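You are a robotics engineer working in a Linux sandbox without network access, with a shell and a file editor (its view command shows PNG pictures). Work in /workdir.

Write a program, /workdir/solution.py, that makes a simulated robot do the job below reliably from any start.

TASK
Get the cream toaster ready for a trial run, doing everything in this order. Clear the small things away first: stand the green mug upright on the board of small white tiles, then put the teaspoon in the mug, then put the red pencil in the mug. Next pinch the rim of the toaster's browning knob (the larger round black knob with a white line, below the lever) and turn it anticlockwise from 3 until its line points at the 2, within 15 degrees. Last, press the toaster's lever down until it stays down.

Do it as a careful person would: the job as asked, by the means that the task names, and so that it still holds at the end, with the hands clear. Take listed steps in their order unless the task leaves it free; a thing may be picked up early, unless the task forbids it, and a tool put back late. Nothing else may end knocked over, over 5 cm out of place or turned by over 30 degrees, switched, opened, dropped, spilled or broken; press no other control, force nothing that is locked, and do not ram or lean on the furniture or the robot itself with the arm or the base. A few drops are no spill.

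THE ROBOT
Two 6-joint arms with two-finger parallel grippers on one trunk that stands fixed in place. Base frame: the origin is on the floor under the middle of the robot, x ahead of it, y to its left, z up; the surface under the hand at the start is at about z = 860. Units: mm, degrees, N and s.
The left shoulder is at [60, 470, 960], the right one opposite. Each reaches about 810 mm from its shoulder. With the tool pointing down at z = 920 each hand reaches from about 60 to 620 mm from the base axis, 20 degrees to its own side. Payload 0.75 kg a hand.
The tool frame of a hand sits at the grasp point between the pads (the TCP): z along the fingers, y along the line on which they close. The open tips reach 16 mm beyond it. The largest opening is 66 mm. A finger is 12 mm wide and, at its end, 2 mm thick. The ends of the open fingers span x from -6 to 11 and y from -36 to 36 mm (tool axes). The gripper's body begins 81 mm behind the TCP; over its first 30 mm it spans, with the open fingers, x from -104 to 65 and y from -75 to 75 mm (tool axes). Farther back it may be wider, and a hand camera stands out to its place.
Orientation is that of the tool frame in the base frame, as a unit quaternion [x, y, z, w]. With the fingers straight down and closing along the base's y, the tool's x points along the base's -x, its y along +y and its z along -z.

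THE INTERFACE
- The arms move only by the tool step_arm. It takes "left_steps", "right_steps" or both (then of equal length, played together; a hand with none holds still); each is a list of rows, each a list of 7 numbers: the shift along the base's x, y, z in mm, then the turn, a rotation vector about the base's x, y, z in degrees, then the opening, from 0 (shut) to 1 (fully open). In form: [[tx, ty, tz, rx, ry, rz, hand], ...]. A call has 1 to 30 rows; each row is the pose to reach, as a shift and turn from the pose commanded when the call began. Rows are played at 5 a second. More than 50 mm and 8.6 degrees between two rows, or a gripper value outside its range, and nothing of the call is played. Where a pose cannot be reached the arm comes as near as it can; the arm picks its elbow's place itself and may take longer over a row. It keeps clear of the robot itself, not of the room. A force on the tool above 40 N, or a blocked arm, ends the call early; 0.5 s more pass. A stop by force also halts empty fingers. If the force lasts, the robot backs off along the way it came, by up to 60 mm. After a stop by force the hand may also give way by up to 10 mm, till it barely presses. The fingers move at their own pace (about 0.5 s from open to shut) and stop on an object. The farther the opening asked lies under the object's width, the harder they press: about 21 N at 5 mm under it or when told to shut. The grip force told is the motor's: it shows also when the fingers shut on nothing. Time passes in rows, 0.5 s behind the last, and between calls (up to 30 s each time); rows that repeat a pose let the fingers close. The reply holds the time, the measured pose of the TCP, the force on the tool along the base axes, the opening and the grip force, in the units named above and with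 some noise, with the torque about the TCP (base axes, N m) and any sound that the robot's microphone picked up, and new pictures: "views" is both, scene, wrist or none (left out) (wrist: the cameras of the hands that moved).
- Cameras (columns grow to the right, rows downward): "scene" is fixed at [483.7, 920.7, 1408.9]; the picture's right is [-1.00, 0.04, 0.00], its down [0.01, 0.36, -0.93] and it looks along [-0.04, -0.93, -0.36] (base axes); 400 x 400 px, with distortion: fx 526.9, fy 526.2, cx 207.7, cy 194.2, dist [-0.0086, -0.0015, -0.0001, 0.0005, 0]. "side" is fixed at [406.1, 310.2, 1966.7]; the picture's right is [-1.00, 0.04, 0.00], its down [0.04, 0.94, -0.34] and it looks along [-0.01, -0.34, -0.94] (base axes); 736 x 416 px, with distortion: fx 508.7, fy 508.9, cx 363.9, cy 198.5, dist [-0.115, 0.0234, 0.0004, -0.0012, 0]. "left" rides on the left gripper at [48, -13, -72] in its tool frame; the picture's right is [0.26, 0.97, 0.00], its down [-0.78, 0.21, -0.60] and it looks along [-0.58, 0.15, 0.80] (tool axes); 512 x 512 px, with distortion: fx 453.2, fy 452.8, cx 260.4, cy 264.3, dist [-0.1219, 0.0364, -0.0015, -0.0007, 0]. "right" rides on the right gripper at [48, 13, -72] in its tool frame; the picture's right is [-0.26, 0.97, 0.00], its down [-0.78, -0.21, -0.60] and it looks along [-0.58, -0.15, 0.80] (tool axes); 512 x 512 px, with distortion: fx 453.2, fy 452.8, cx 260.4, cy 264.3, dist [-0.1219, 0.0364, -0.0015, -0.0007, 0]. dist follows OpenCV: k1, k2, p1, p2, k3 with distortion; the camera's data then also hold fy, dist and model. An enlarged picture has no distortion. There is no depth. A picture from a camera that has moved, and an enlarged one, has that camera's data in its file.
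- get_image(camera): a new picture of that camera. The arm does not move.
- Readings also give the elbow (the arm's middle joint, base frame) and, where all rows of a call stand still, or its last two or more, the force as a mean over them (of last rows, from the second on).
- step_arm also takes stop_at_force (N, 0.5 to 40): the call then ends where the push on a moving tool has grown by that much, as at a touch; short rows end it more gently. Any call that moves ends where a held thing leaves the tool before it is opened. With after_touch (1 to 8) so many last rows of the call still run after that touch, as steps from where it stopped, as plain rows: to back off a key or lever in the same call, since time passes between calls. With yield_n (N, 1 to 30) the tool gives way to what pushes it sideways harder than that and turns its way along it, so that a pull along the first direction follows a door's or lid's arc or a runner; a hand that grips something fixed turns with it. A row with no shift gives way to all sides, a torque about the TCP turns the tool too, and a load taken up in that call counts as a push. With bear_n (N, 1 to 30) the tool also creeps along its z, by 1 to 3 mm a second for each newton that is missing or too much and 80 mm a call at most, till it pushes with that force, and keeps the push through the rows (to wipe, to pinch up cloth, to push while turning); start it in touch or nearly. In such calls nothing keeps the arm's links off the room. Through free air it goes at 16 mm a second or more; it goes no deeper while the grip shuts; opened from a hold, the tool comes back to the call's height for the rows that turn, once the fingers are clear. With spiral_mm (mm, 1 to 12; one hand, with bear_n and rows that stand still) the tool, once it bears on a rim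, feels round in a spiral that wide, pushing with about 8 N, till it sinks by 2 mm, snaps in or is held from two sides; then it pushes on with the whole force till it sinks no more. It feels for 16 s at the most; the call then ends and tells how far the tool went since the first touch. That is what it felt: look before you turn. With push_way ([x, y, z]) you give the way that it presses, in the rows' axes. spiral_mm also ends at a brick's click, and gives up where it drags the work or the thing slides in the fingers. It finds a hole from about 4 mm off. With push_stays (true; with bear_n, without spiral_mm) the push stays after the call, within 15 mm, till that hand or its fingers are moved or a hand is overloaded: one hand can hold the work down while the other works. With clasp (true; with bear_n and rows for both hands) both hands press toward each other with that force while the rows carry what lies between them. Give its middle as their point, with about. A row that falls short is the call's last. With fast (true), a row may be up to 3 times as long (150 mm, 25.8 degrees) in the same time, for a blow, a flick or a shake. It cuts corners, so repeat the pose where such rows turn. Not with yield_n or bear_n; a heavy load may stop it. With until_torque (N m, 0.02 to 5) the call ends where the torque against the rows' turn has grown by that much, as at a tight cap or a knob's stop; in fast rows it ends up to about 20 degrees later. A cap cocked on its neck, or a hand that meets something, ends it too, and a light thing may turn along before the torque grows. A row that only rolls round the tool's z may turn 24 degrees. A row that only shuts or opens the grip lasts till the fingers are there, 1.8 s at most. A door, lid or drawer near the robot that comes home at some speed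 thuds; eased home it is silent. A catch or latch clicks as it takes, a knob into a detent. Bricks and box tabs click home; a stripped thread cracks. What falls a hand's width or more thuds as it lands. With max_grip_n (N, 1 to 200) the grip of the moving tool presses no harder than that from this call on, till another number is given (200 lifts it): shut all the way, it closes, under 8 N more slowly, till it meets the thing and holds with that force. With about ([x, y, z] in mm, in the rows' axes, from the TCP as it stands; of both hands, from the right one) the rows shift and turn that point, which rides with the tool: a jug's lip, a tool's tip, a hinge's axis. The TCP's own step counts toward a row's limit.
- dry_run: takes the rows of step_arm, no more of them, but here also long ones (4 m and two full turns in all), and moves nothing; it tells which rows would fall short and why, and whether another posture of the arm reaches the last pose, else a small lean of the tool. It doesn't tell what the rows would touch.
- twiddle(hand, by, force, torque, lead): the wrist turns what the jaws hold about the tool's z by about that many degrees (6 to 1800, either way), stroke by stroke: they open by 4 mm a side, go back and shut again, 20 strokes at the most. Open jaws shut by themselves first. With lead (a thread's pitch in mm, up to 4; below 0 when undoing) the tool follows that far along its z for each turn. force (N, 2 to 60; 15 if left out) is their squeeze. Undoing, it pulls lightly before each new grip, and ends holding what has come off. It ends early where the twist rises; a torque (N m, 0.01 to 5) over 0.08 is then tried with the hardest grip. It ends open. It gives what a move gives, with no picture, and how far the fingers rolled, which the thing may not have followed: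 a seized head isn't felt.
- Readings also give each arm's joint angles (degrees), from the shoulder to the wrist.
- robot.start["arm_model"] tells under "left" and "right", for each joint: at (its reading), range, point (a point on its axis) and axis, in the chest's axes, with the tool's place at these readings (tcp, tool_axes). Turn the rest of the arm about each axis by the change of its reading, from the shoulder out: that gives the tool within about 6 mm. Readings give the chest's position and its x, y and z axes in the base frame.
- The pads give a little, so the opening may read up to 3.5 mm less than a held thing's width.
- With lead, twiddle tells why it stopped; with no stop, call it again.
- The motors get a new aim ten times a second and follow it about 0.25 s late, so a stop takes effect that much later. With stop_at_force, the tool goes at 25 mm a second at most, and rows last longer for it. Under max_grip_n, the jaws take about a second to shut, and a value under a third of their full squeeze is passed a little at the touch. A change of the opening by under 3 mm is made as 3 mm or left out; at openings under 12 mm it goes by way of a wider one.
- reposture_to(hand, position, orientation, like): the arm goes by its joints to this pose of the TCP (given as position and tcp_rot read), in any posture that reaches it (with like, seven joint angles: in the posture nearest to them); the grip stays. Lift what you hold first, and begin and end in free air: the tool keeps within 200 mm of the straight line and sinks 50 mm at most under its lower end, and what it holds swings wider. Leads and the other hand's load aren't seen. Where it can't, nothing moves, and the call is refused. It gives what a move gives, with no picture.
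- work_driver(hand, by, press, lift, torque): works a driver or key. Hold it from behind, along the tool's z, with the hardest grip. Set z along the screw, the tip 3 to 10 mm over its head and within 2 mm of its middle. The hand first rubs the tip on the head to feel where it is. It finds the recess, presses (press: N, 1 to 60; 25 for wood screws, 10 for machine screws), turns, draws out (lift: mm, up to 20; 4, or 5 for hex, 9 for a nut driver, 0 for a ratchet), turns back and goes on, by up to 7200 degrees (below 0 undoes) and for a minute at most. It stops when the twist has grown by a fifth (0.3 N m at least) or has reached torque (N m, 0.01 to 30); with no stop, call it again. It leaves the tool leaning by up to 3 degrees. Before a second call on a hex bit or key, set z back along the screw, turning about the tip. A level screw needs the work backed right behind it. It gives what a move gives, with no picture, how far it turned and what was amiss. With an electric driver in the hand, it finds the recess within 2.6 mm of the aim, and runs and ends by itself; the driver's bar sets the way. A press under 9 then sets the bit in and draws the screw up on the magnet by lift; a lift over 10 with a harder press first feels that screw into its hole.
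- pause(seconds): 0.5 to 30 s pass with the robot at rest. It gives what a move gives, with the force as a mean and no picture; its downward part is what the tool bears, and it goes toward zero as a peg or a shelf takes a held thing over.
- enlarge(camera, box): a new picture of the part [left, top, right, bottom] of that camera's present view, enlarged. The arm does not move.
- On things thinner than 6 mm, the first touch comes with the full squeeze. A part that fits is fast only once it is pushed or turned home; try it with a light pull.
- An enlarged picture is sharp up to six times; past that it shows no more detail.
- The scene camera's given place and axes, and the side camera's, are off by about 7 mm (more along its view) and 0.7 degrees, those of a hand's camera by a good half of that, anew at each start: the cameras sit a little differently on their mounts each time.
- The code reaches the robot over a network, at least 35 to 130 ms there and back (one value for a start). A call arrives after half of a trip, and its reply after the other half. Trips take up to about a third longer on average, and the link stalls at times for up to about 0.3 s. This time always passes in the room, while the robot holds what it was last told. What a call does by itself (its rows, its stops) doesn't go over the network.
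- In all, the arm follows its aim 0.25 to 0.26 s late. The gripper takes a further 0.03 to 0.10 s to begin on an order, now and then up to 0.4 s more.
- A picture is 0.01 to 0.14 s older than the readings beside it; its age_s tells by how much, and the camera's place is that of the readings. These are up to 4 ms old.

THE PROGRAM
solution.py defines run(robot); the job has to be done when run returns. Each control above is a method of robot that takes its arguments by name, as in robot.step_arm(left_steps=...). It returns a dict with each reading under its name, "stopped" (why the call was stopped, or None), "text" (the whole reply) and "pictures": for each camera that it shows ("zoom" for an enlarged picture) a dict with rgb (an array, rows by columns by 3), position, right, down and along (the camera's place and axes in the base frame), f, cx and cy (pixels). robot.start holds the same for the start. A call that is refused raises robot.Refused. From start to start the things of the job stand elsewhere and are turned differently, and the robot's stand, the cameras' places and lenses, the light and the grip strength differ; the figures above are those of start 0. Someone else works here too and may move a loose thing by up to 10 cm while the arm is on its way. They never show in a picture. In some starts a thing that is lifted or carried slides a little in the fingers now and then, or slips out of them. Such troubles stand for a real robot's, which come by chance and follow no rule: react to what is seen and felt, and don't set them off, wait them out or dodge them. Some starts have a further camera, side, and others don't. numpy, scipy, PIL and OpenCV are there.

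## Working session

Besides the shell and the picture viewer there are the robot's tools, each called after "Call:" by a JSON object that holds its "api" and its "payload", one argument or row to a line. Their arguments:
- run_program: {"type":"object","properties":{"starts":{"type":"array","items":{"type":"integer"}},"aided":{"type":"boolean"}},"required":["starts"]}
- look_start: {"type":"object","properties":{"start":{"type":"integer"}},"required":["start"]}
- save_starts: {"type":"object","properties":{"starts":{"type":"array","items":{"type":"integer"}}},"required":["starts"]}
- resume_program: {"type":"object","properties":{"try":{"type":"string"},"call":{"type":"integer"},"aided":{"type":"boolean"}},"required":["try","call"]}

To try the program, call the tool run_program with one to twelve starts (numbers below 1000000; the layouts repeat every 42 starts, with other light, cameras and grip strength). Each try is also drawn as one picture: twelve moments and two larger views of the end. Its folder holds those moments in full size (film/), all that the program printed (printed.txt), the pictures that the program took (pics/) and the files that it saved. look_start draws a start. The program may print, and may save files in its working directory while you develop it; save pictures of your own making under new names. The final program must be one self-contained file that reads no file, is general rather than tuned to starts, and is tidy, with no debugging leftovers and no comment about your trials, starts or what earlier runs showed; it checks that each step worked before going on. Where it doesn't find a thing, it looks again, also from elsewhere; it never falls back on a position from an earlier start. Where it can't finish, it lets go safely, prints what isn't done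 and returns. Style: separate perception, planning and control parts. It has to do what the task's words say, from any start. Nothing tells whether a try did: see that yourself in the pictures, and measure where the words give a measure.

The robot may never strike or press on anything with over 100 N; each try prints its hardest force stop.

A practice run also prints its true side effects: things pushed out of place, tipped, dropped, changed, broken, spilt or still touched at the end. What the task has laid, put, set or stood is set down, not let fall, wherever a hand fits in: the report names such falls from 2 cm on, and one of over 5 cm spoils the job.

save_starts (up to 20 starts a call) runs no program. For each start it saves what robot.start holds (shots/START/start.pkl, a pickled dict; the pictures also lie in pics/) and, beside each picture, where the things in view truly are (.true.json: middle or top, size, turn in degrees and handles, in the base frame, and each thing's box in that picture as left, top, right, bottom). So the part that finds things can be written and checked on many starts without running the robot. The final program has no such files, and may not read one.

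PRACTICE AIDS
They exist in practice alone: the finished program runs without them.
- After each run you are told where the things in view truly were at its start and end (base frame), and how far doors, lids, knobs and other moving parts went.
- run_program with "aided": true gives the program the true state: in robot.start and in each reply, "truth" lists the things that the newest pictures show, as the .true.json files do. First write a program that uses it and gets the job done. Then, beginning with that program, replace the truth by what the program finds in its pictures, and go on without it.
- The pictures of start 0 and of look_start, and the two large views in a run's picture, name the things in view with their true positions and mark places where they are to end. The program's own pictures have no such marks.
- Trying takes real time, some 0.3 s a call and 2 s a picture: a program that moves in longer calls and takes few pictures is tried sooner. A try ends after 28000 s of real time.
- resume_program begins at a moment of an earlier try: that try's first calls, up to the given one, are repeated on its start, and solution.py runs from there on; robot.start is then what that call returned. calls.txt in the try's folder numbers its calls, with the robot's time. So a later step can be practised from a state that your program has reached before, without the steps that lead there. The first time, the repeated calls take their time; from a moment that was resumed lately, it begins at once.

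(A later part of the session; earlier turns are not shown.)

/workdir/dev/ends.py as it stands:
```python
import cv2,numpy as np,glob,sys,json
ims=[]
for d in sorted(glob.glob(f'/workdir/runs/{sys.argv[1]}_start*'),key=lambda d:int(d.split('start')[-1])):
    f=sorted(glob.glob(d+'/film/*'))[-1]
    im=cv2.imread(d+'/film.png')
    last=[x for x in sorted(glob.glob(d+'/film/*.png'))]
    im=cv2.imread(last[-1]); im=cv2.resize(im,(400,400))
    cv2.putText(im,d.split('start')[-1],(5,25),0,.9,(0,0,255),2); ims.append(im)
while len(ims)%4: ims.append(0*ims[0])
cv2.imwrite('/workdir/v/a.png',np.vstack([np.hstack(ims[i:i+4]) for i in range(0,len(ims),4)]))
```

```bash
cd /workdir && cat build.sh final.sh && ls dev | head -80 && cp solution.py dev/debug_x10.py && ./final.sh && cmp solution.py dev/final_v1.py && echo same && wc -l solution.py
```

```text
#!/bin/bash
# usage: build.sh [extra file]  -> solution.py
cd /workdir; BASE="src/p1_base.py src/p2_vision.py src/p3_plan.py src/p3b_grasps.py src/p4_control.py src/p5_task.py"
cat $BASE ${@} > solution.py; cat $BASE > dev/lib.py
#!/bin/bash
# the program without development lines -> solution.py
cd /workdir; cat src/p1_base.py src/p2_vision.py src/p3_plan.py src/p3b_grasps.py src/p4_control.py src/p5_task.py | grep -v -E "^\s*(report\(|peek\(|print\(')" > solution.py; python -c "import solution"; rm -rf __pycache__; wc -l solution.py
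a1.py
a10.py
a2.py
a3.py
a4.py
a5.py
a6.py
a7.py
a8.py
a9.py
bad0.pkl
bad1.pkl
cal.pkl
cal2.pkl
callmap.py
common.py
e1.py
e2.py
e3.py
e4.py
e5.py
e6.py
e7.py
e70.py
e71.py
e72.py
e73.py
e74.py
e8.py
e90.py
e91.py
e92.py
e93.py
ed.py
ends.py
final_v1.py
lg.sh
lib.py
m1.py
m2.py
m3.py
m4.py
m5.py
m6.py
m7.py
mont.py
near.pkl
o0.txt
o1.txt
o2.txt
pm.py
r0.pkl
r1.pkl
rec.py
src_before_sideon
src_pre_tidy
src_with_righting
sum.sh
t1.py
t10.py
t11.py
t12.py
t13.py
t14.py
t15.py
t16.py
t17.py
t18.py
t19.py
t2.py
t20.py
t21.py
t22.py
t23.py
t24.py
t25.py
t26.py
t27.py
t28.py
t29.py
1844 solution.py
same
1844 solution.py
```

```bash
cd /workdir && cat src/p5_task.py
```

```text
# ======================================================================================================
# Looking and travelling
# ======================================================================================================

# How a thing is spotted from afar and measured from near: finder and least score for each, by how much its yaw may
# differ from the one expected, the points that have to show, and the near view's distance, elevation and azimuths.
Sight = namedtuple("Sight", "spot hint measure sure slew points wish")
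ALL_ROUND = (0, 360)
BOARD_POINTS = grid((-110, 0, 110), (-80, 0, 80), [0])
MUG_POINTS = rings([46], (45, MUG_HEIGHT), 8)
SPOON_POINTS = grid(np.linspace(-78, 78, 9), (-8, 8), [0])
PENCIL_POINTS = grid(np.linspace(-92, 92, 9), (-4, 4), [0])
TOASTER_POINTS = np.array([(-5, -15, 24), (-5, -15, 52), (-5, 15, 24), (0, 68, 37), (0, 30, 80), (0, 30, 120),
                           (-16, 30, 162)])
find_spoon, find_pencil = (partial(find_stick, STICKS[name]) for name in ("spoon", "pencil"))
SIGHTS = {
    "board": Sight(find_board, 0.5, find_board, 0.5, 180, BOARD_POINTS, (320, 68, ALL_ROUND)),
    "mug": Sight(find_mug, 0.42, find_mug, 0.48, 180, MUG_POINTS, (240, 62, ALL_ROUND)),
    "spoon": Sight(find_spoon, 0.3, find_spoon, 0.56, 180, SPOON_POINTS, (250, 80, ALL_ROUND)),
    "pencil": Sight(find_pencil, 0.1, find_pencil, 0.55, 180, PENCIL_POINTS, (270, 80, ALL_ROUND)),
    "toaster": Sight(find_toaster_top, 0.55, find_toaster, 0.5, 9, TOASTER_POINTS, (240, 25, (-25, 25))),
}
ON_TILES = SIGHTS["spoon"]._replace(spot=find_spoon_on_tiles, hint=0.38, measure=find_spoon_on_tiles, sure=0.48)


class Workplace:
    """Both arms, what is known of the things on the bench, and the looking and travelling between them."""

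    def __init__(self, robot):
        self.robot = robot
        self.arms = [Arm(robot, side) for side in ("left", "right")]
        self.active = None
        self.poses = {}
        self.guesses = {}
        self.contents = set()       # the sticks that are taken to stand in the mug
        self.scene_tints = []
        picture = robot.start["pictures"]["scene"]
        self.first_view = View(picture, camera_pose(picture), self.scene_tints)

    def room(self, arm):
        return room_around(arm.chain, self.poses, self.contents)

    def ground(self, x, y):
        """Height of the surface that a thing would lie on."""
        if "board" not in self.poses:
            return level(BENCH)(x, y)
        local = carry(inverse(self.poses["board"]), np.c_[x, y, 0 * x])
        return BENCH + BOARD_HEIGHT * (np.abs(local[:, :2]) < BOARD_HALF).all(1)

    def doubt(self, name, guess=None):
        """Stop trusting a thing's pose, and keep it or a better guess as the first place to look."""
        last = self.poses.pop(name, None)
        self.guesses[name] = last if guess is None else guess

    # -------------------------------------------------------------------------------------- travelling

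    def travel(self, arm, joints, room=None):
        """Take an arm to a posture by a free route, with the other arm out of the way."""
        if self.active is not arm:
            self.clear_hands()
        self.active = arm
        route = plan_route(arm.chain, room or self.room(arm), arm.joints, joints, arm.opening, arm.load)
        arm.follow(route[1:], 150.0 if len(arm.load) else 200.0)

    def park(self, arm):
        arm.follow(plan_route(arm.chain, self.room(arm), arm.joints, PARKED, arm.opening)[1:], 230.0)
        self.active = None

    def clear_hands(self):
        if self.active is not None:
            self.park(self.active)

    # -------------------------------------------------------------------------------------- looking

    def look(self, arms, points, wish):
        """A view of some points by the arm that gets one best."""
        options = []
        for arm in arms:
            joints, shortfall = viewpoints(arm.chain, self.room(arm), points, wish)
            cost = shortfall + 0.5 * effort(arm.joints, joints)
            options += [(cost.min(), arm, joints[cost.argmin()])] if len(cost) else []
        if not options:
            raise Setback("there is no place to look from")
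        _, arm, joints = min(options, key=lambda option: option[0])
        self.travel(arm, joints)
        if arm.opening < FULL_OPENING:
            arm.grip(FULL_OPENING)
        return arm.view()

    def watcher_for(self, arm, point):
        """The other arm, parked with its camera turned towards a point."""
        watcher = next(other for other in self.arms if other is not arm)
        if self.active is watcher:
            self.clear_hands()
        watcher.opening = FULL_OPENING
        watcher.follow(plan_glance(watcher.chain, point)[None], 400.0)
        return watcher

    def scene_view(self):
        return View(snapshot(self.robot, "scene"), self.first_view.pose, self.scene_tints)

    def confirm_mug(self):
        """Make sure that the scene camera does not show the mug elsewhere than it is thought to be."""
        view, place = self.scene_view(), origin(self.poses["mug"])
        elsewhere, best = find_mug(view, area_around(place, 130), self.ground)
        report('confirm mug',view,elsewhere,best)
        if best > SIGHTS["mug"].hint and norm(origin(elsewhere) - place) > 22:
            if find_mug(view, area_around(place, 4), self.ground)[1] < 0.8 * best:
                self.poses["mug"] = elsewhere
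                raise Setback("the mug is no longer where it was")

    def overviews(self):
        """Views that cover the work area: the scene camera's, and a sweep of the hands' cameras in between."""
        yield self.first_view
        yield self.scene_view()
        for spot in grid((400, 620), (-120, -330, 100, 330), [BENCH]):
            with suppress(Setback):
                yield self.look(self.arms, spot + grid((-90, 90), (-90, 90), [0]), (380, 70, ALL_ROUND))
                yield self.scene_view()

    def hints_on_tiles(self):
        board = self.poses["board"]
        for azimuth in (0, 120, 240, 60):
            with suppress(Setback):
                view = self.look(self.arms, carry(board, BOARD_POINTS), (300, 72, (azimuth - 50, azimuth + 50)))
                pose, score = ON_TILES.spot(view, area_around(origin(board), 165), self.ground)
                report('tiles spoon',view,pose,score)
                if score > ON_TILES.hint:
                    yield pose, ON_TILES

    def hints(self, name):
        """Rough poses of a thing, each with the sight that is to confirm it.

        First comes the last one known, then clear sightings as they are made, and then the best faint ones.
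        """
        sight, last = SIGHTS[name], self.poses.get(name, self.guesses.get(name))
        if last is not None:
            yield last, sight
            self.doubt(name, last)
            if name == "spoon":
                yield from self.hints_on_tiles()
        faint = []
        for view in self.overviews():
            pose, score = sight.spot(view, WORK_AREA, self.ground)
            report('hint '+name,view,pose,score)
            if score > sight.hint:
                yield pose, sight
            elif pose is not None:
                faint.append((score, pose))
        for _ in range(4):
            if faint:
                _, best = max(faint, key=lambda sighting: sighting[0])
                faint = [(score, pose) for score, pose in faint if norm(origin(pose) - origin(best)) > 30]
                yield best, sight

    def locate(self, name, arms=None):
        """Measure a thing's pose from near, with all of it in view; returns the view."""
        for guess, sight in self.hints(name):
            distance, elevation, azimuths = sight.wish
            for share_in_view in (0.99, 0.9, 0.75):
                wish = (distance, elevation, azimuths + yaw_of(guess))
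                try:
                    view = self.look(arms or self.arms, carry(guess, sight.points), wish)
                except Setback:
                    break
                pose, score = sight.measure(view, area_around(origin(guess), 140), self.ground)
                report(name,view,pose,score)
                if score < 0.6 * sight.sure:
                    break
                plausible = score > sight.sure and abs(wrapped(yaw_of(pose) - yaw_of(guess))) <= sight.slew
                if plausible and view.shows(carry(pose, sight.points)).mean() > share_in_view:
                    self.poses[name] = pose
                    return view
                guess = pose
        raise Setback(f"the {name} was not found")

    def on_bench(self, name):
        return self.poses[name][2, 3] < BENCH + BOARD_HEIGHT / 2

    def known(self, name):
        """A thing's pose, looked for only if it is in doubt."""
        if name not in self.poses:
            self.locate(name)
        return self.poses[name]

    def sight_board(self, arm, board, tried):
        """A sighting of the board from the posture that adds most to those tried; None if it does not show well."""
        sight = SIGHTS["board"]
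        joints, shortfall = viewpoints(arm.chain, self.room(arm), carry(board, sight.points), sight.wish)
        if len(tried) >= 18 or not len(joints):
            raise Setback("the tile board does not show well enough to calibrate the arms")
        some = np.argsort(shortfall)[:400]
        joints, shortfall = joints[some], shortfall[some]
        worth = most_telling(arm.chain, joints, tried, board) - shortfall / 50 - effort(arm.joints, joints) / 60
        self.travel(arm, joints[worth.argmax()])
        tried.append(arm.joints)
        view = arm.view()
        seen, score = find_board(view, area_around(origin(board), 130))
        if score > 0.3:
            seen = measure_board(view, seen @ turn("z", 180.0 * (abs(wrapped(yaw_of(seen) - yaw_of(board))) > 90)))
        return (arm.chain, arm.readings, inverse(view.pose) @ seen) if score > 0.3 and seen is not None else None

    def calibrate(self):
        """Show the tile board to each hand's camera from several postures, and correct arms and cameras by it."""
        board, sightings = next((pose for pose, _ in self.hints("board")), None), []
        if board is None:
            raise Setback("the tile board was not found")
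        for arm in self.arms:
            tried, misfits = [], []
            while sum(s[0] is arm.chain and misfit < 4 for s, misfit in zip(sightings, misfits)) < 5:
                sighting = self.sight_board(arm, board, tried)
                if sighting is not None:
                    sightings.append(sighting)
                    board, misfits = calibrate([each.chain for each in self.arms], sightings, board)
                    if (misfits > 12).sum() >= 3:
                        self.first_view = self.scene_view()
                        raise Setback("the tile board was moved during the calibration")
        print('  misfits',misfits)
        self.poses["board"] = board
        seen, score = find_board(self.first_view, area_around(origin(board), 100))
        if score > SIGHTS["board"].hint:
            self.first_view.pose = swivelled(self.first_view.pose, origin(seen), origin(board))


# ======================================================================================================
# The job
# ======================================================================================================

ATTEMPTS = 5
Held = namedtuple("Held", "name hold pick lifted")      # a thing in the hand, and the tool poses by which it was taken


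class Job(Workplace):
    """The steps of the job, each with its check."""

    def __init__(self, robot):
        super().__init__(robot)
        self.held = None
        self.brought = set()        # the sticks that have set out for the mug

    def least_cost(self, planner):
        return min(planner(arm.chain, self.room(arm)).cost for arm in self.arms)

    def best_plan(self, planner, what, arms=None):
        """The arm for which a planner finds the cheapest plan, and that plan."""
        plans = [(arm, planner(arm.chain, self.room(arm))) for arm in arms or self.arms]
        arm, plan = min(plans, key=lambda pair: pair[1].cost)
        if not np.isfinite(plan.cost):
            raise Setback(f"no hand can reach to {what}")
        print('  plan',what,arm.side,round(plan.cost),'tilt %.0f lean %.0f'%(np.degrees(np.arccos(-plan.hold[2,2])),np.degrees(np.arccos(min(1,plan.stations[0][2,2])))),arm.chain.solve(plan.stations[0]@plan.hold).round())
        return arm, plan

    def poise(self, arm, pose, opening):
        """Bring the hand exactly to a pose in free air."""
        self.travel(arm, arm.chain.solve(pose))
        arm.grip(opening)
        arm.settle(pose, 1.5)

    def pinch(self, arm, name, least, most):
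        width = arm.grip(0.0)
        print('  width',width)
        if not least < width < most:
            raise Setback(f"the fingers did not get hold of the {name}")

    def let_go(self, arm, opening):
        arm.grip(opening)
        arm.load, self.held = (), None

    def mug_offset(self, view):
        """How far a close view shows the mug from where it is thought to be."""
        mug = self.poses["mug"]
        seen, share = find_rim(view, mug, 12)
        report('rim mug',view,seen,share)
        if share > 0.6:
            return shift(*(origin(seen) - origin(mug)))
        if share < 0.2 and view.shows(carry(mug, rings([MUG_RADIUS], [MUG_HEIGHT]))).mean() > 0.25:
            self.doubt("mug")
            raise Setback("the mug is no longer where it was")
        self.confirm_mug()
        return identity()

    # -------------------------------------------------------------------------------------- mug

    def move_mug(self):
        def planner(chain, room):
            return plan_mug_move(chain, room.without("mug", "contents"), self.poses["mug"], goal)

        goal = origin(self.known("board"))
        self.locate("mug")
        arm, plan = self.best_plan(planner, "carry the mug")
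        pick, lifted, *carrying, place = plan.stations @ plan.hold
        self.poise(arm, hovering(pick), RIM_OPENING)
        offset = self.mug_offset(arm.view())
        arm.glide(raised(offset @ pick, 28), offset @ pick, speed=50.0)
        arm.settle(offset @ pick, 1.5)
        self.pinch(arm, "mug", 0.3, 18)
        arm.load = [(*carry(inverse(plan.hold), [(0, 0, MUG_HEIGHT / 2)])[0], 62)]
        self.held = Held("mug", plan.hold, offset @ pick, offset @ lifted)
        peek(self,arm,'gripped')
        arm.glide(offset @ lifted, *carrying, speed=110.0)
        peek(self,arm,'carried')
        arm.feel_to(place, early=20.0)
        peek(self,arm,'down')
        self.let_go(arm, RIM_OPENING)
        self.poses["mug"] = plan.stations[-1]
        arm.glide(raised(place, 28), hovering(place))

    def mug_within_board(self):
        local = origin(inverse(self.known("board")) @ self.known("mug"))
        return (np.abs(local[:2]) < np.array(BOARD_HALF) - MUG_RADIUS).all()

    def mug_on_board(self):
        tiles = grid(np.linspace(-105, 105, 15), np.linspace(-75, 75, 11), [0])
        if bare(self.locate("mug"), carry(self.known("board"), tiles)).mean() > 0.06:
            self.locate("board")
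            self.locate("mug")
        return self.mug_within_board()

    # -------------------------------------------------------------------------------------- spoon and pencil

    def take_stick(self, arm, name, plan):
        pick = plan.stations[0] @ plan.hold
        self.poise(arm, hovering(pick), STICK_OPENING)
        if self.on_bench(name) and not stick_lies_at(STICKS[name], arm.view(), plan.stations[0]):
            raise Setback(f"the {name} is no longer where it was")
        arm.glide(raised(pick, 24))
        arm.feel_to(pick, beyond=2.0 + STICK_OPENING / 2 * abs(pick[2, 1]))     # a canted hand sinks as it shuts
        self.pinch(arm, name, 1.5, 13)
        arm.load = stick_balls(STICKS[name], plan.hold)
        self.held = Held(name, plan.hold, pick, raised(pick, STICK_LIFT))
        arm.glide(self.held.lifted)
        peek(self,arm,'lifted')

    def rake_stick(self, name, planner):
        arm, plan = self.best_plan(planner, f"draw the {name} out")
        start, *_, end = plan.stations @ plan.hold
        self.poise(arm, hovering(start), 0.0)
        arm.glide(raised(start, 28), start, end, hovering(end), speed=45.0, free=False)
        self.poses[name] = plan.stations[-1]

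    def relay_stick(self, name):
        """Bring a stick to where a hand can take it in a hold that is fit for the mug."""
        stick, pose, mug = STICKS[name], self.poses[name], self.poses["mug"]
        places = free_places(self.room(self.arms[0]), stick, self.poses)
        costs = [direct_costs(arm.chain, self.room(arm), stick, places, mug)[0] for arm in self.arms]
        onward = np.min(costs, (0, 2, 3))

        def planner(chain, room):
            return plan_stick_relay(chain, room, stick, pose, places, onward)

        raking = partial(plan_stick_rake, stick=stick, pose=pose)
        if self.on_bench(name) and self.least_cost(raking) + RAKE_COST < self.least_cost(planner):
            return self.rake_stick(name, raking)
        arm, plan = self.best_plan(planner, f"shift the {name}")
        footprint = grid(np.linspace(-stick.half, stick.half, 9), (-18, 0, 18), [0])
        view = self.look([arm], carry(plan.stations[-1], footprint), (340, 75, ALL_ROUND))
        points = carry(places, footprint)
        freed = Block(pose, (stick.half + 15, 25), BENCH + 1).distance(points) < 0
        onward[~(bare(view, points) | freed).all(1)] += 100
        arm, plan = self.best_plan(planner, f"shift the {name}")

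        self.take_stick(arm, name, plan)
        place = plan.stations[-1] @ plan.hold
        self.travel(arm, arm.chain.solve(raised(place, STICK_LIFT)))
        arm.feel_to(place)
        self.let_go(arm, STICK_OPENING)
        self.poses[name] = plan.stations[-1]
        arm.glide(raised(place, 28), hovering(place))

    def hold_over_mug(self, arm, watcher, name):
        """Hold a stick upright over the mug, allowing for any turn it has made in the fingers; returns the plan."""
        stick, hold = STICKS[name], self.held.hold
        for _ in range(3):
            planner = partial(plan_insertion, stick=stick, hold=hold, mug=self.poses["mug"])
            _, plan = self.best_plan(planner, f"put the {name} in the mug", [arm])
            beside, above = plan.stations[:2] @ hold
            middle = origin(plan.stations[:2]).mean(0)
            self.travel(arm, arm.chain.solve(beside))
            before, first = watcher.close_up(middle, 130), arm.pose
            arm.settle(above, 2.5)
            after = watcher.close_up(middle, 130)
            print('  watch',after.idx,(REC[after.idx].update(poses=np.array([first, arm.pose]) @ inverse(hold),stick=name)))
            droop = stick_droop(stick, (before, after), np.array([first, arm.pose]) @ inverse(hold))
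            if droop is None or abs(droop) < 5:
                return plan
            hold = drooped(stick, -droop) @ hold
            arm.load = stick_balls(stick, hold)
        raise Setback(f"the {name} does not stay in place in the fingers")

    def lower_stick(self, arm, name, inside):
        """Lower a held stick to the mug's floor; where it comes to stand on something higher, try beside that."""
        for goal in shift([0, 14, -7, -7], [0, 0, 12, -12]) @ inside:
            arm.glide(raised(goal, INSIDE_MUG), goal, speed=50.0, free=False)
            print('  lowered',name,(arm.pose[2,3]-goal[2,3]).round(1))
            if arm.pose[2, 3] - goal[2, 3] < 22:
                return
            arm.glide(raised(goal, INSIDE_MUG + 10), free=False)
        raise Setback(f"the {name} does not go down into the mug")

    def move_stick(self, name):
        def planner(chain, room):
            return plan_stick_move(chain, room, STICKS[name], self.poses[name], self.poses["mug"])

        if not self.mug_within_board():
            self.move_mug()
            self.locate("mug")
        self.locate(name)
        for _ in range(2):
            if not self.on_bench(name) or self.least_cost(planner) > RELAY_COST:
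                self.relay_stick(name)
                self.locate(name)
        arm, plan = self.best_plan(planner, f"put the {name} in the mug")
        watcher = self.watcher_for(arm, origin(plan.stations[1]))
        self.take_stick(arm, name, plan)
        self.brought.add(name)
        plan = self.hold_over_mug(arm, watcher, name)
        _, above, entering, _, inside = plan.stations @ plan.hold
        self.confirm_mug()
        peek(self,arm,'above',above)
        try:
            arm.glide(entering, speed=60.0, free=False)
            self.lower_stick(arm, name, inside)
        except Setback:
            arm.glide(above, free=False)
            raise
        peek(self,arm,'inside',inside)
        self.let_go(arm, 26.0)
        self.contents.add(name)
        arm.glide(raised(backed(arm.pose, 50), 25))

    def stick_in_mug(self, name):
        """Whether a stick shows inside the mug; one that leans towards the camera needs a view from another side."""
        if name not in self.brought:
            return False
        sight, view = SIGHTS["mug"], self.locate("mug")
        for views_left in (2, 1, 0):
            mug, _ = find_rim(view, self.poses["mug"], 5)
            clearness = stick_inside(view, mug, STICKS[name].cue_inside)
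            print('  inside',name,round(clearness,2),in_mug(name))
            if clearness > 0.52:
                self.contents.add(name)
                return True
            if not views_left:
                self.contents.discard(name)
                return False
            x, y, _ = origin(mug) - view.eye
            view = self.look(self.arms, carry(mug, sight.points), (250, 70, np.degrees(np.arctan2(y, x)) + (70, 290)))

    # -------------------------------------------------------------------------------------- toaster

    def knob_error(self, arms=None):
        """How far the knob has still to be turned clockwise."""
        for _ in range(3):
            angle = knob_angle(self.locate("toaster", arms), self.poses["toaster"])
            print('  knob',angle)
            if angle is not None:
                return wrapped(KNOB_GOAL - angle)
        raise Setback("the knob's line does not show")

    def turn_knob(self):
        def planner(chain, room):
            return plan_knob_turn(chain, room.without("knobs", "lever", floor=BENCH), self.poses["toaster"], by)

        by = -50.0
        self.known("toaster")
        arm, _ = self.best_plan(planner, "turn the knob")
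        by = self.knob_error([arm])
        _, plan = self.best_plan(planner, "turn the knob", [arm])
        turning = plan.stations @ plan.hold
        start = turning[0]
        self.poise(arm, raised(backed(start, 40), 45), KNOB_OPENING)
        arm.glide(backed(start, 35), backed(start, 10))
        arm.settle(backed(start, 10))
        turning = arm.feel_to(start, self.poses["toaster"][:3, 0], early=0.0, beyond=-1.5) @ turning
        self.pinch(arm, "knob", 17, 26)
        arm.glide(*turning[1:], speed=50.0, free=False)
        arm.grip(KNOB_OPENING)
        arm.glide(backed(turning[-1], 35), raised(backed(turning[-1], 40), 45))

    def knob_at_two(self):
        return abs(self.knob_error()) < 8

    def press_lever(self):
        def planner(chain, room):
            return plan_lever_press(chain, room.without("lever"), self.poses["toaster"])

        self.known("toaster")
        arm, _ = self.best_plan(planner, "press the lever")
        if arm is not self.active:
            self.locate("toaster", [arm])
        _, plan = self.best_plan(planner, "press the lever", [arm])
        above, touch = plan.stations[:2] @ plan.hold
        self.poise(arm, backed(above, 30), 0.0)
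        arm.glide(above, raised(touch, 5))
        arm.settle(raised(touch, 5))
        arm.push_down(touch, LEVER_TRAVEL)
        arm.glide(raised(touch, 30 - LEVER_TRAVEL), backed(above, 30), free=False)

    def lever_down(self):
        drop = lever_drop(self.locate("toaster"), self.poses["toaster"])
        print('  lever',drop)
        return drop is not None and drop > 0.8 * LEVER_TRAVEL

    # -------------------------------------------------------------------------------------- the whole

    def put_back(self, arm):
        """Set the held thing down where it was taken from, unless it has slipped out."""
        name, _, pick, lifted = self.held
        room = self.room(arm).without("mug", "handle", "contents") if name == "mug" else None
        for _ in range(ATTEMPTS):
            with suppress(Setback):
                if len(arm.load):
                    self.travel(arm, arm.chain.solve(lifted), room)
                    arm.feel_to(pick, early=12.0)
                return

    def recover(self):
        """Free the hand that was at work."""
        arm = self.active
        if arm is None:
            return
        if self.held is not None:
            self.put_back(arm)
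            last_seen = arm.pose @ inverse(self.held.hold)
            x, y, _ = origin(last_seen)
            self.doubt(self.held.name, placed(x, y, self.ground(x, y)[0], yaw_of(last_seen)))
        with suppress(Setback):
            self.let_go(arm, max(arm.opening, RIM_OPENING))
            arm.glide(raised(backed(arm.pose, 20), 45), free=False)

    def achieve(self, attempt, check):
        """Try a step until its check passes."""
        for _ in range(ATTEMPTS):
            try:
                attempt()
            except Setback as trouble:
                print(f"Setback: {trouble}.")
                self.recover()
            with suppress(Setback):
                if check():
                    return True
        return False

    def prepare(self):
        for arm in self.arms:
            self.park(arm)
        self.calibrate()

    def steps(self):
        """What is to be done, in its order: a name, an attempt and a check for each step."""
        sticks = [(f"putting the {name} in the mug", partial(self.move_stick, name), partial(self.stick_in_mug, name))
                  for name in ("spoon", "pencil")]
        return [("getting the bearings", self.prepare, lambda: "board" in self.poses),
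                ("finding the toaster", partial(self.locate, "toaster"), lambda: "toaster" in self.poses),
                ("standing the mug on the tile board", self.move_mug, self.mug_on_board),
                *sticks,
                ("turning the knob to 2", self.turn_knob, self.knob_at_two),
                ("pressing the lever down", self.press_lever, self.lever_down)]


def run(robot):
    job = Job(robot)
    steps = job.steps()
    while steps and job.achieve(*steps[0][1:]):
        steps.pop(0)
    with suppress(Setback):
        job.clear_hands()
    print("Not done: " + "; ".join(step[0] for step in steps) + "." if steps else "The toaster is ready.")
```

```bash
cd /workdir && python dev/ends.py 051; cat dev/x10.py; cat runs/051_start172/printed.txt; ls runs/051_start172
```

```text
def run(robot):
    global PEEK; PEEK=True
    robot=Rec(robot); job=Job(robot); JOB.append(job)
    try:
        for what,attempt,check in job.steps():
            print('==',what,robot.n,robot.t)
            if 'standing' in what: job.locate('mug'); continue
            if 'spoon' in what: print('   TRUTH',TRUTH.get('teaspoon'))
            if not job.achieve(attempt,check): print('FAILED'); break
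            if 'bear' in what: print('   board',_err('board',job.poses['board']),[a.chain.offsets for a in job.arms])
            if 'spoon' in what: break
        print('end',robot.n,robot.t)
    except Setback as x: print('SETBACK',x)
    finally: dump()
Setback: the right arm reports: stopped in row 7 (right hand): the held thing left the tool; the commanded pose is now the measured one.
Setback: the left arm reports: stopped in row 29 (left hand): the held thing left the tool; the commanded pose is now the measured one.
Setback: no hand can reach to put the spoon in the mug.
Setback: the fingers did not get hold of the spoon.
Setback: the fingers did not get hold of the spoon.
Not done: putting the spoon in the mug; putting the pencil in the mug; turning the knob to 2; pressing the lever down.
calls.txt
film
film.png
pics
printed.txt
solution.py
```

View /workdir/v/a.png

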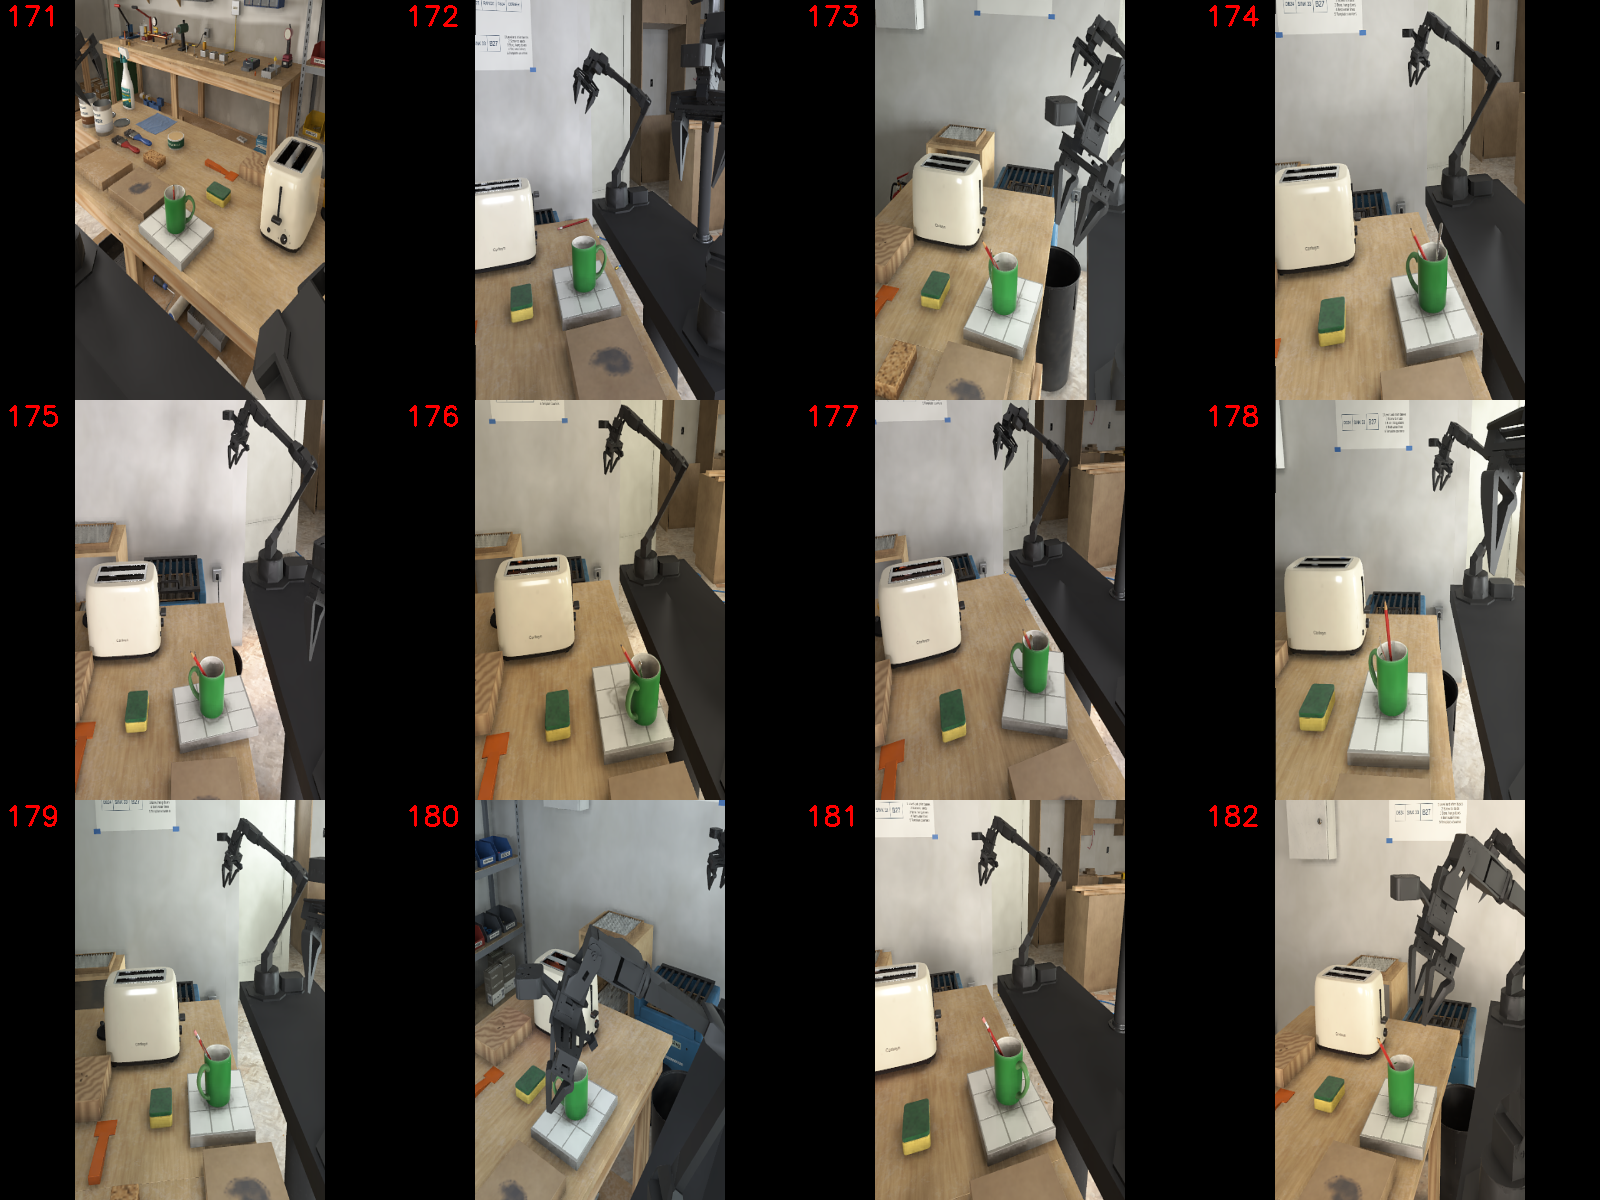

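```bash
cd /workdir && cat src/p3b_grasps.py
```

```text
# ------------------------------------------------------------------------------------------ holds

DOWN = turn("y", 180.0)
FROM_TIPS = shift(-3, 0, -16)       # leads from the middle of the fingers' ends to the TCP
UNDER_RIM = shift(MUG_RADIUS - MUG_WALL / 2, 0, MUG_HEIGHT - 8)
RIM_OPENING, STICK_OPENING, KNOB_OPENING = 32.0, 36.0, 42.0
CARRY_HEIGHT = BENCH + CLUTTER + 20
RELAY_COST = 70.0                   # a stick is laid down on the way if the direct plan costs more
RAKE_COST = 120.0                   # and it is first drawn into the open if that saves more than this
RAKE_LENGTH = 80.0
STICK_LIFT = 70.0
INSIDE_MUG = 56.0                   # from this height over the mug's floor, a stick goes straight down

Plan = namedtuple("Plan", "cost hold stations")     # the tool's pose in a thing's frame, and that thing's poses


def strain(chain, room, poses, opening, load=()):
    """Cost of sequences of tool poses: it grows near obstacles, joint limits and full stretch; infinite beyond them."""
    joints = chain.solve(poses)
    slack = np.minimum(joints - JOINT_LOW, JOINT_HIGH - joints).min((-2, -1))
    cost, fits = np.full(slack.shape, np.inf), slack > 0
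    gap = room.clearance(chain, joints[fits], opening, load, reaching=True).min(-1)
    way = effort(joints[fits][:, :-1], joints[fits][:, 1:]).sum(-1)
    stretch = np.maximum(54 - joints[fits][..., 2].min(-1), 0)
    tight = 200 / np.maximum(gap, 3) + 80 / (slack[fits] + 3) + stretch ** 2 / 8 + np.maximum(stretch - 12, 0) ** 2
    cost[fits] = np.where(gap > 3, tight + way / 15, np.inf)
    return cost


def cheapest(costs):
    index = np.unravel_index(costs.argmin(), costs.shape)
    return costs[index], *index


def hovering(pose):
    """Where the hand waits above a tool pose, with that place in its camera's view."""
    return raised(backed(pose, 30), 28)


def from_above(poses, short=8):
    """The way down to each tool pose, ending a little short of it."""
    return np.stack([hovering(poses), raised(poses, 28), raised(poses, short)], -3)


def rim_holds(on_wall, side, tilt):
    """One finger inside the mug and one outside, at frames on its wall; the hand tilts along the wall."""
    on_rim = on_wall @ shift(-(tilt / 28) ** 2) @ turn("z", side) @ DOWN
    return on_rim @ shift(tilt / 5.5, 0, 10 - np.abs(tilt) / 10) @ turn("y", tilt) @ FROM_TIPS


def plan_mug_move(chain, room, mug, goal):
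    """Pinch the mug's wall at the rim and carry it low to a goal.

    To reach far, the hand tilts along the wall; beyond that it leans across it, and the mug leans along at first.
    """
    around, side, tilt, lean = grid(np.arange(45, 316, 10), (-90, 90), np.arange(-60, 61, 6), np.arange(0, 57, 8)).T
    on_wall = turn("z", around) @ UNDER_RIM
    holds = rim_holds(on_wall, side, tilt)
    shares = np.array([0, 0, 0.25, 0.5, 0.75, 1, 1])
    leaning = on_wall[:, None] @ turn("y", lean[:, None] * ramp(shares, 0.7, 0)) @ inverse(on_wall)[:, None]
    awkward = (tilt / 9) ** 2 + 4 * np.maximum(np.abs(tilt) - 48, 0) + lean + 5 * np.maximum(lean - 36, 0)
    picking = strain(chain, room, from_above(mug @ leaning[:, 0] @ holds, 0), RIM_OPENING) + awkward
    some = np.argsort(picking)[:100]

    drawn = np.outer(lean[some] > 0, [0, 0.1, 0, 0, 0, 0, 0])       # a far mug comes nearer as it rises
    x, y, _ = np.moveaxis(origin(mug) + (shares + drawn)[:, None, :, None] * (goal - origin(mug)), -1, 0)
    z = np.r_[mug[2, 3], [CARRY_HEIGHT] * 5, goal[2]]
    stations = placed(x, y, z, yaw_of(mug) + np.arange(-120, 121, 10)[:, None] * shares) @ leaning[some, None]
    outline = np.vstack([rings([MUG_RADIUS], (10, 90), 12), (MUG_HANDLE, 0, 50)])
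    around_mug = room.without("handle", "board")
    gaps = around_mug.distance(carry(stations, outline)).min((-2, -1))
    brushing = 8 * np.maximum(min(around_mug.distance(carry(mug, outline)).min(), 20) - gaps, 0)
    carrying = strain(chain, room.without("handle"), stations @ holds[some, None, None], RIM_OPENING)
    cost, hold, way = cheapest(picking[some, None] + carrying + brushing)
    return Plan(cost, holds[some[hold]], stations[hold, way])


def stick_holds(pinch, rolls=(0,), cants=(0,)):
    """Fingertips on the surface, across a stick; unrolled, the hand's camera looks towards its front end.

    The hand tilts along the stick and cants across it. Returns the holds and how awkward each is.
    """
    roll, tilt, cant = grid(rolls, np.arange(-40, 41, 10), cants).T
    low_corner = 5 * np.abs(np.sin(np.radians(tilt))) + STICK_OPENING / 2 * np.abs(np.sin(np.radians(cant)))
    holds = shift(pinch, 0, low_corner) @ turn("x", cant) @ turn("z", roll) @ DOWN @ turn("y", tilt) @ FROM_TIPS
    return holds, (tilt / 15) ** 2 + 1.5 * np.abs(cant)


def stick_balls(stick, hold):
    """Balls that cover a held stick, in the tool frame."""
    centres = carry(inverse(hold), grid(np.linspace(-stick.half, stick.half, 8), [0], [stick.axis]))
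    return np.c_[centres, np.full(len(centres), 12.0)]


def stick_picks(chain, room, stick, poses, holds):
    """Cost of taking a stick at each pose, for each of its likenesses and each hold."""
    alike = poses[..., None, :, :] @ turn("z", np.array(stick.likenesses, float))
    picks = alike[..., None, :, :] @ holds
    ways = np.concatenate([raised(picks, STICK_LIFT)[..., None, :, :], from_above(picks)], -3)
    return strain(chain, room, ways, STICK_OPENING)


def plan_insertion(chain, room, stick, hold, mug):
    """Bring a held stick over the mug, side-on to the other hand's camera, and lower it front end first."""
    azimuth, lean = grid(np.arange(0, 360, 10), np.arange(-20, 21, 5)).T
    heights = np.array([MUG_HEIGHT + 40, MUG_HEIGHT + 30, MUG_HEIGHT - 8, MUG_FLOOR + INSIDE_MUG, MUG_FLOOR])
    aside = (38, 0, 0, 0, 0) - 44 * np.tan(np.radians(lean))[:, None] * (0, 0, 0, 1, 1)
    stations = (shift(*origin(mug)) @ turn("z", azimuth[:, None]) @ shift(aside, 0, heights)
                @ turn("y", 90 + lean[:, None]) @ shift(-stick.half, 0, -stick.axis))
    sight_line = origin(mug) - origin(chain.forward(PARKED)) * (1, -1, 1)
    end_on = ramp(np.abs(stations[:, 0, :3, 1] @ sight_line) / norm(sight_line), 0.7, 0.3)
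    cost, way = cheapest(strain(chain, room, stations @ hold, STICK_OPENING) + (lean / 8) ** 2 + 20 * end_on)
    return Plan(cost, hold, stations[way])


def direct_costs(chain, room, stick, poses, mug):
    """Cost of bringing a stick from each pose into the mug, by likeness and hold, and the insertion for each hold."""
    holds, awkward = stick_holds(stick.pinch)
    insertions = [plan_insertion(chain, room, stick, hold, mug) for hold in holds]
    return stick_picks(chain, room, stick, poses, holds) + awkward + [plan.cost for plan in insertions], insertions


def plan_stick_move(chain, room, stick, pose, mug):
    """Take a stick so that the same hand can put it in the mug; the first station is where it lies."""
    costs, insertions = direct_costs(chain, room, stick, pose, mug)
    cost, like, hold = cheapest(costs)
    return Plan(cost, insertions[hold].hold, [pose @ turn("z", stick.likenesses[like]), *insertions[hold].stations])


def free_places(room, stick, poses):
    """Poses for a stick on the bench, between the things that are known to stand on it and clear of them."""
    feet = carry(poses["toaster"], grid((20, 250), (-40, 100), [0]))
    sides = ConvexHull(np.vstack([*map(origin, poses.values()), feet])[:, :2]).equations
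    x, y, yaw = grid(np.arange(*WORK_AREA[:2], 25), np.arange(*WORK_AREA[2:], 25), np.arange(0, 360, 30)).T
    places = placed(x, y, BENCH, yaw)
    points = carry(places, grid(np.linspace(-stick.half, stick.half, 7), [0], [0]))
    inside = (points[..., :2] @ sides[:, :2].T + sides[:, 2]).max((1, 2)) < 25
    free = inside & (room.distance(points).min(1) > 25)
    if not free.any():
        raise Setback("there is no free place on the bench")
    return places[free]


def plan_stick_relay(chain, room, stick, pose, places, onward):
    """Lay a stick down at one of some places, given the cost of going on from each."""
    options = [stick_holds(pinch, (0, 180), (-20, -10, 0, 10, 20)) for pinch in (stick.pinch, -25, 8)]
    holds, awkward = map(np.concatenate, zip(*options))
    picking = stick_picks(chain, room, stick, pose, holds) + awkward
    some = np.argsort(picking.min(0))[:16]
    laying = stick_picks(chain, room, stick._replace(likenesses=(0,)), places, holds[some])
    way = norm(origin(places) - origin(pose)) / 30
    cost, place, like, hold = cheapest(picking[:, some] + laying + (onward + way)[:, None, None])
    return Plan(cost, holds[some[hold]], [pose @ turn("z", stick.likenesses[like]), places[place]])


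def plan_stick_rake(chain, room, stick, pose):
    """Draw a stick out of a tight place, with the shut fingertips slanting down behind it."""
    side, skew, pitch, roll, along, behind = grid((-90, 90), np.arange(-60, 61, 20), np.arange(35, 76, 10),
                                                  np.arange(0, 360, 45), np.arange(-50, 51, 25), (0, 5, 10)).T
    ahead = turn("z", side + skew)
    holds = shift(along) @ ahead @ shift(behind, 0, 4) @ pointing(0, pitch, roll) @ FROM_TIPS
    stations = pose @ ahead[:, None] @ shift(-np.linspace(0, RAKE_LENGTH, 3)) @ inverse(ahead)[:, None]
    drawing = stations @ holds[:, None]
    poses = np.concatenate([from_above(drawing[:, 0]), drawing, hovering(drawing[:, -1:])], 1)
    gaps = room.distance(carry(stations[:, 1:], grid(np.linspace(-stick.half, stick.half, 7), [0], [0]))).min(-1)
    awkward = np.maximum(70 - gaps, 0).sum(1) / 2 + np.abs(skew) / 5 + np.abs(along) / 5 + 3 * (10 - behind)
    cost, way = cheapest(strain(chain, room, poses, 0.0) + awkward)
    return Plan(cost, holds[way], stations[way])


def plan_knob_stroke(chain, room, toaster, by):
    """Pinch the knob's rim, coming down at a slant, and turn it clockwise by an angle."""
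    pitch, middle, roll = grid(np.arange(12, 45, 2), np.arange(-40, 41, 4), (0, 180)).T
    holds = turn("x", middle - by / 2) @ shift(TOASTER_FACE - 4 - pitch / 16) @ pointing(0, pitch, roll) @ FROM_TIPS
    stations = toaster @ shift(z=KNOB_HEIGHT) @ turn("x", np.linspace(0, by, 5))
    turning = shift(-8) @ stations @ holds[:, None]
    poses = np.concatenate([backed(turning[:, :1], 35), turning, backed(turning[:, -1:], 35)], 1)
    cost, hold = cheapest(strain(chain, room, poses, KNOB_OPENING) + (pitch / 12) ** 2)
    return Plan(cost, holds[hold], stations)


def plan_knob_turn(chain, room, toaster, by):
    """The whole turn in one stroke or, where that is a stretch, its first half."""
    whole, half = (plan_knob_stroke(chain, room, toaster, share * by) for share in (1, 0.5))
    return whole if whole.cost < half.cost + 10 else half._replace(cost=half.cost + 10)


def plan_lever_press(chain, room, toaster):
    """Push the lever's paddle straight down with the shut fingertips."""
    azimuth, pitch, roll = grid(np.arange(-30, 31, 10), np.arange(35, 66, 5), (0, 180)).T
    holds = shift(LEVER_FRONT + 12.5, 0, 5 * np.cos(np.radians(pitch))) @ pointing(azimuth, pitch, roll) @ FROM_TIPS
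    stations = toaster @ shift(0, LEVER_ASIDE, LEVER_TOP - np.array([-20, 0, LEVER_TRAVEL / 2, LEVER_TRAVEL + 5]))
    awkward = ((pitch - 52) / 8) ** 2 + (azimuth / 12) ** 2
    cost, hold = cheapest(strain(chain, room, stations @ holds[:, None], 0.0) + awkward)
    return Plan(cost, holds[hold], stations)
```

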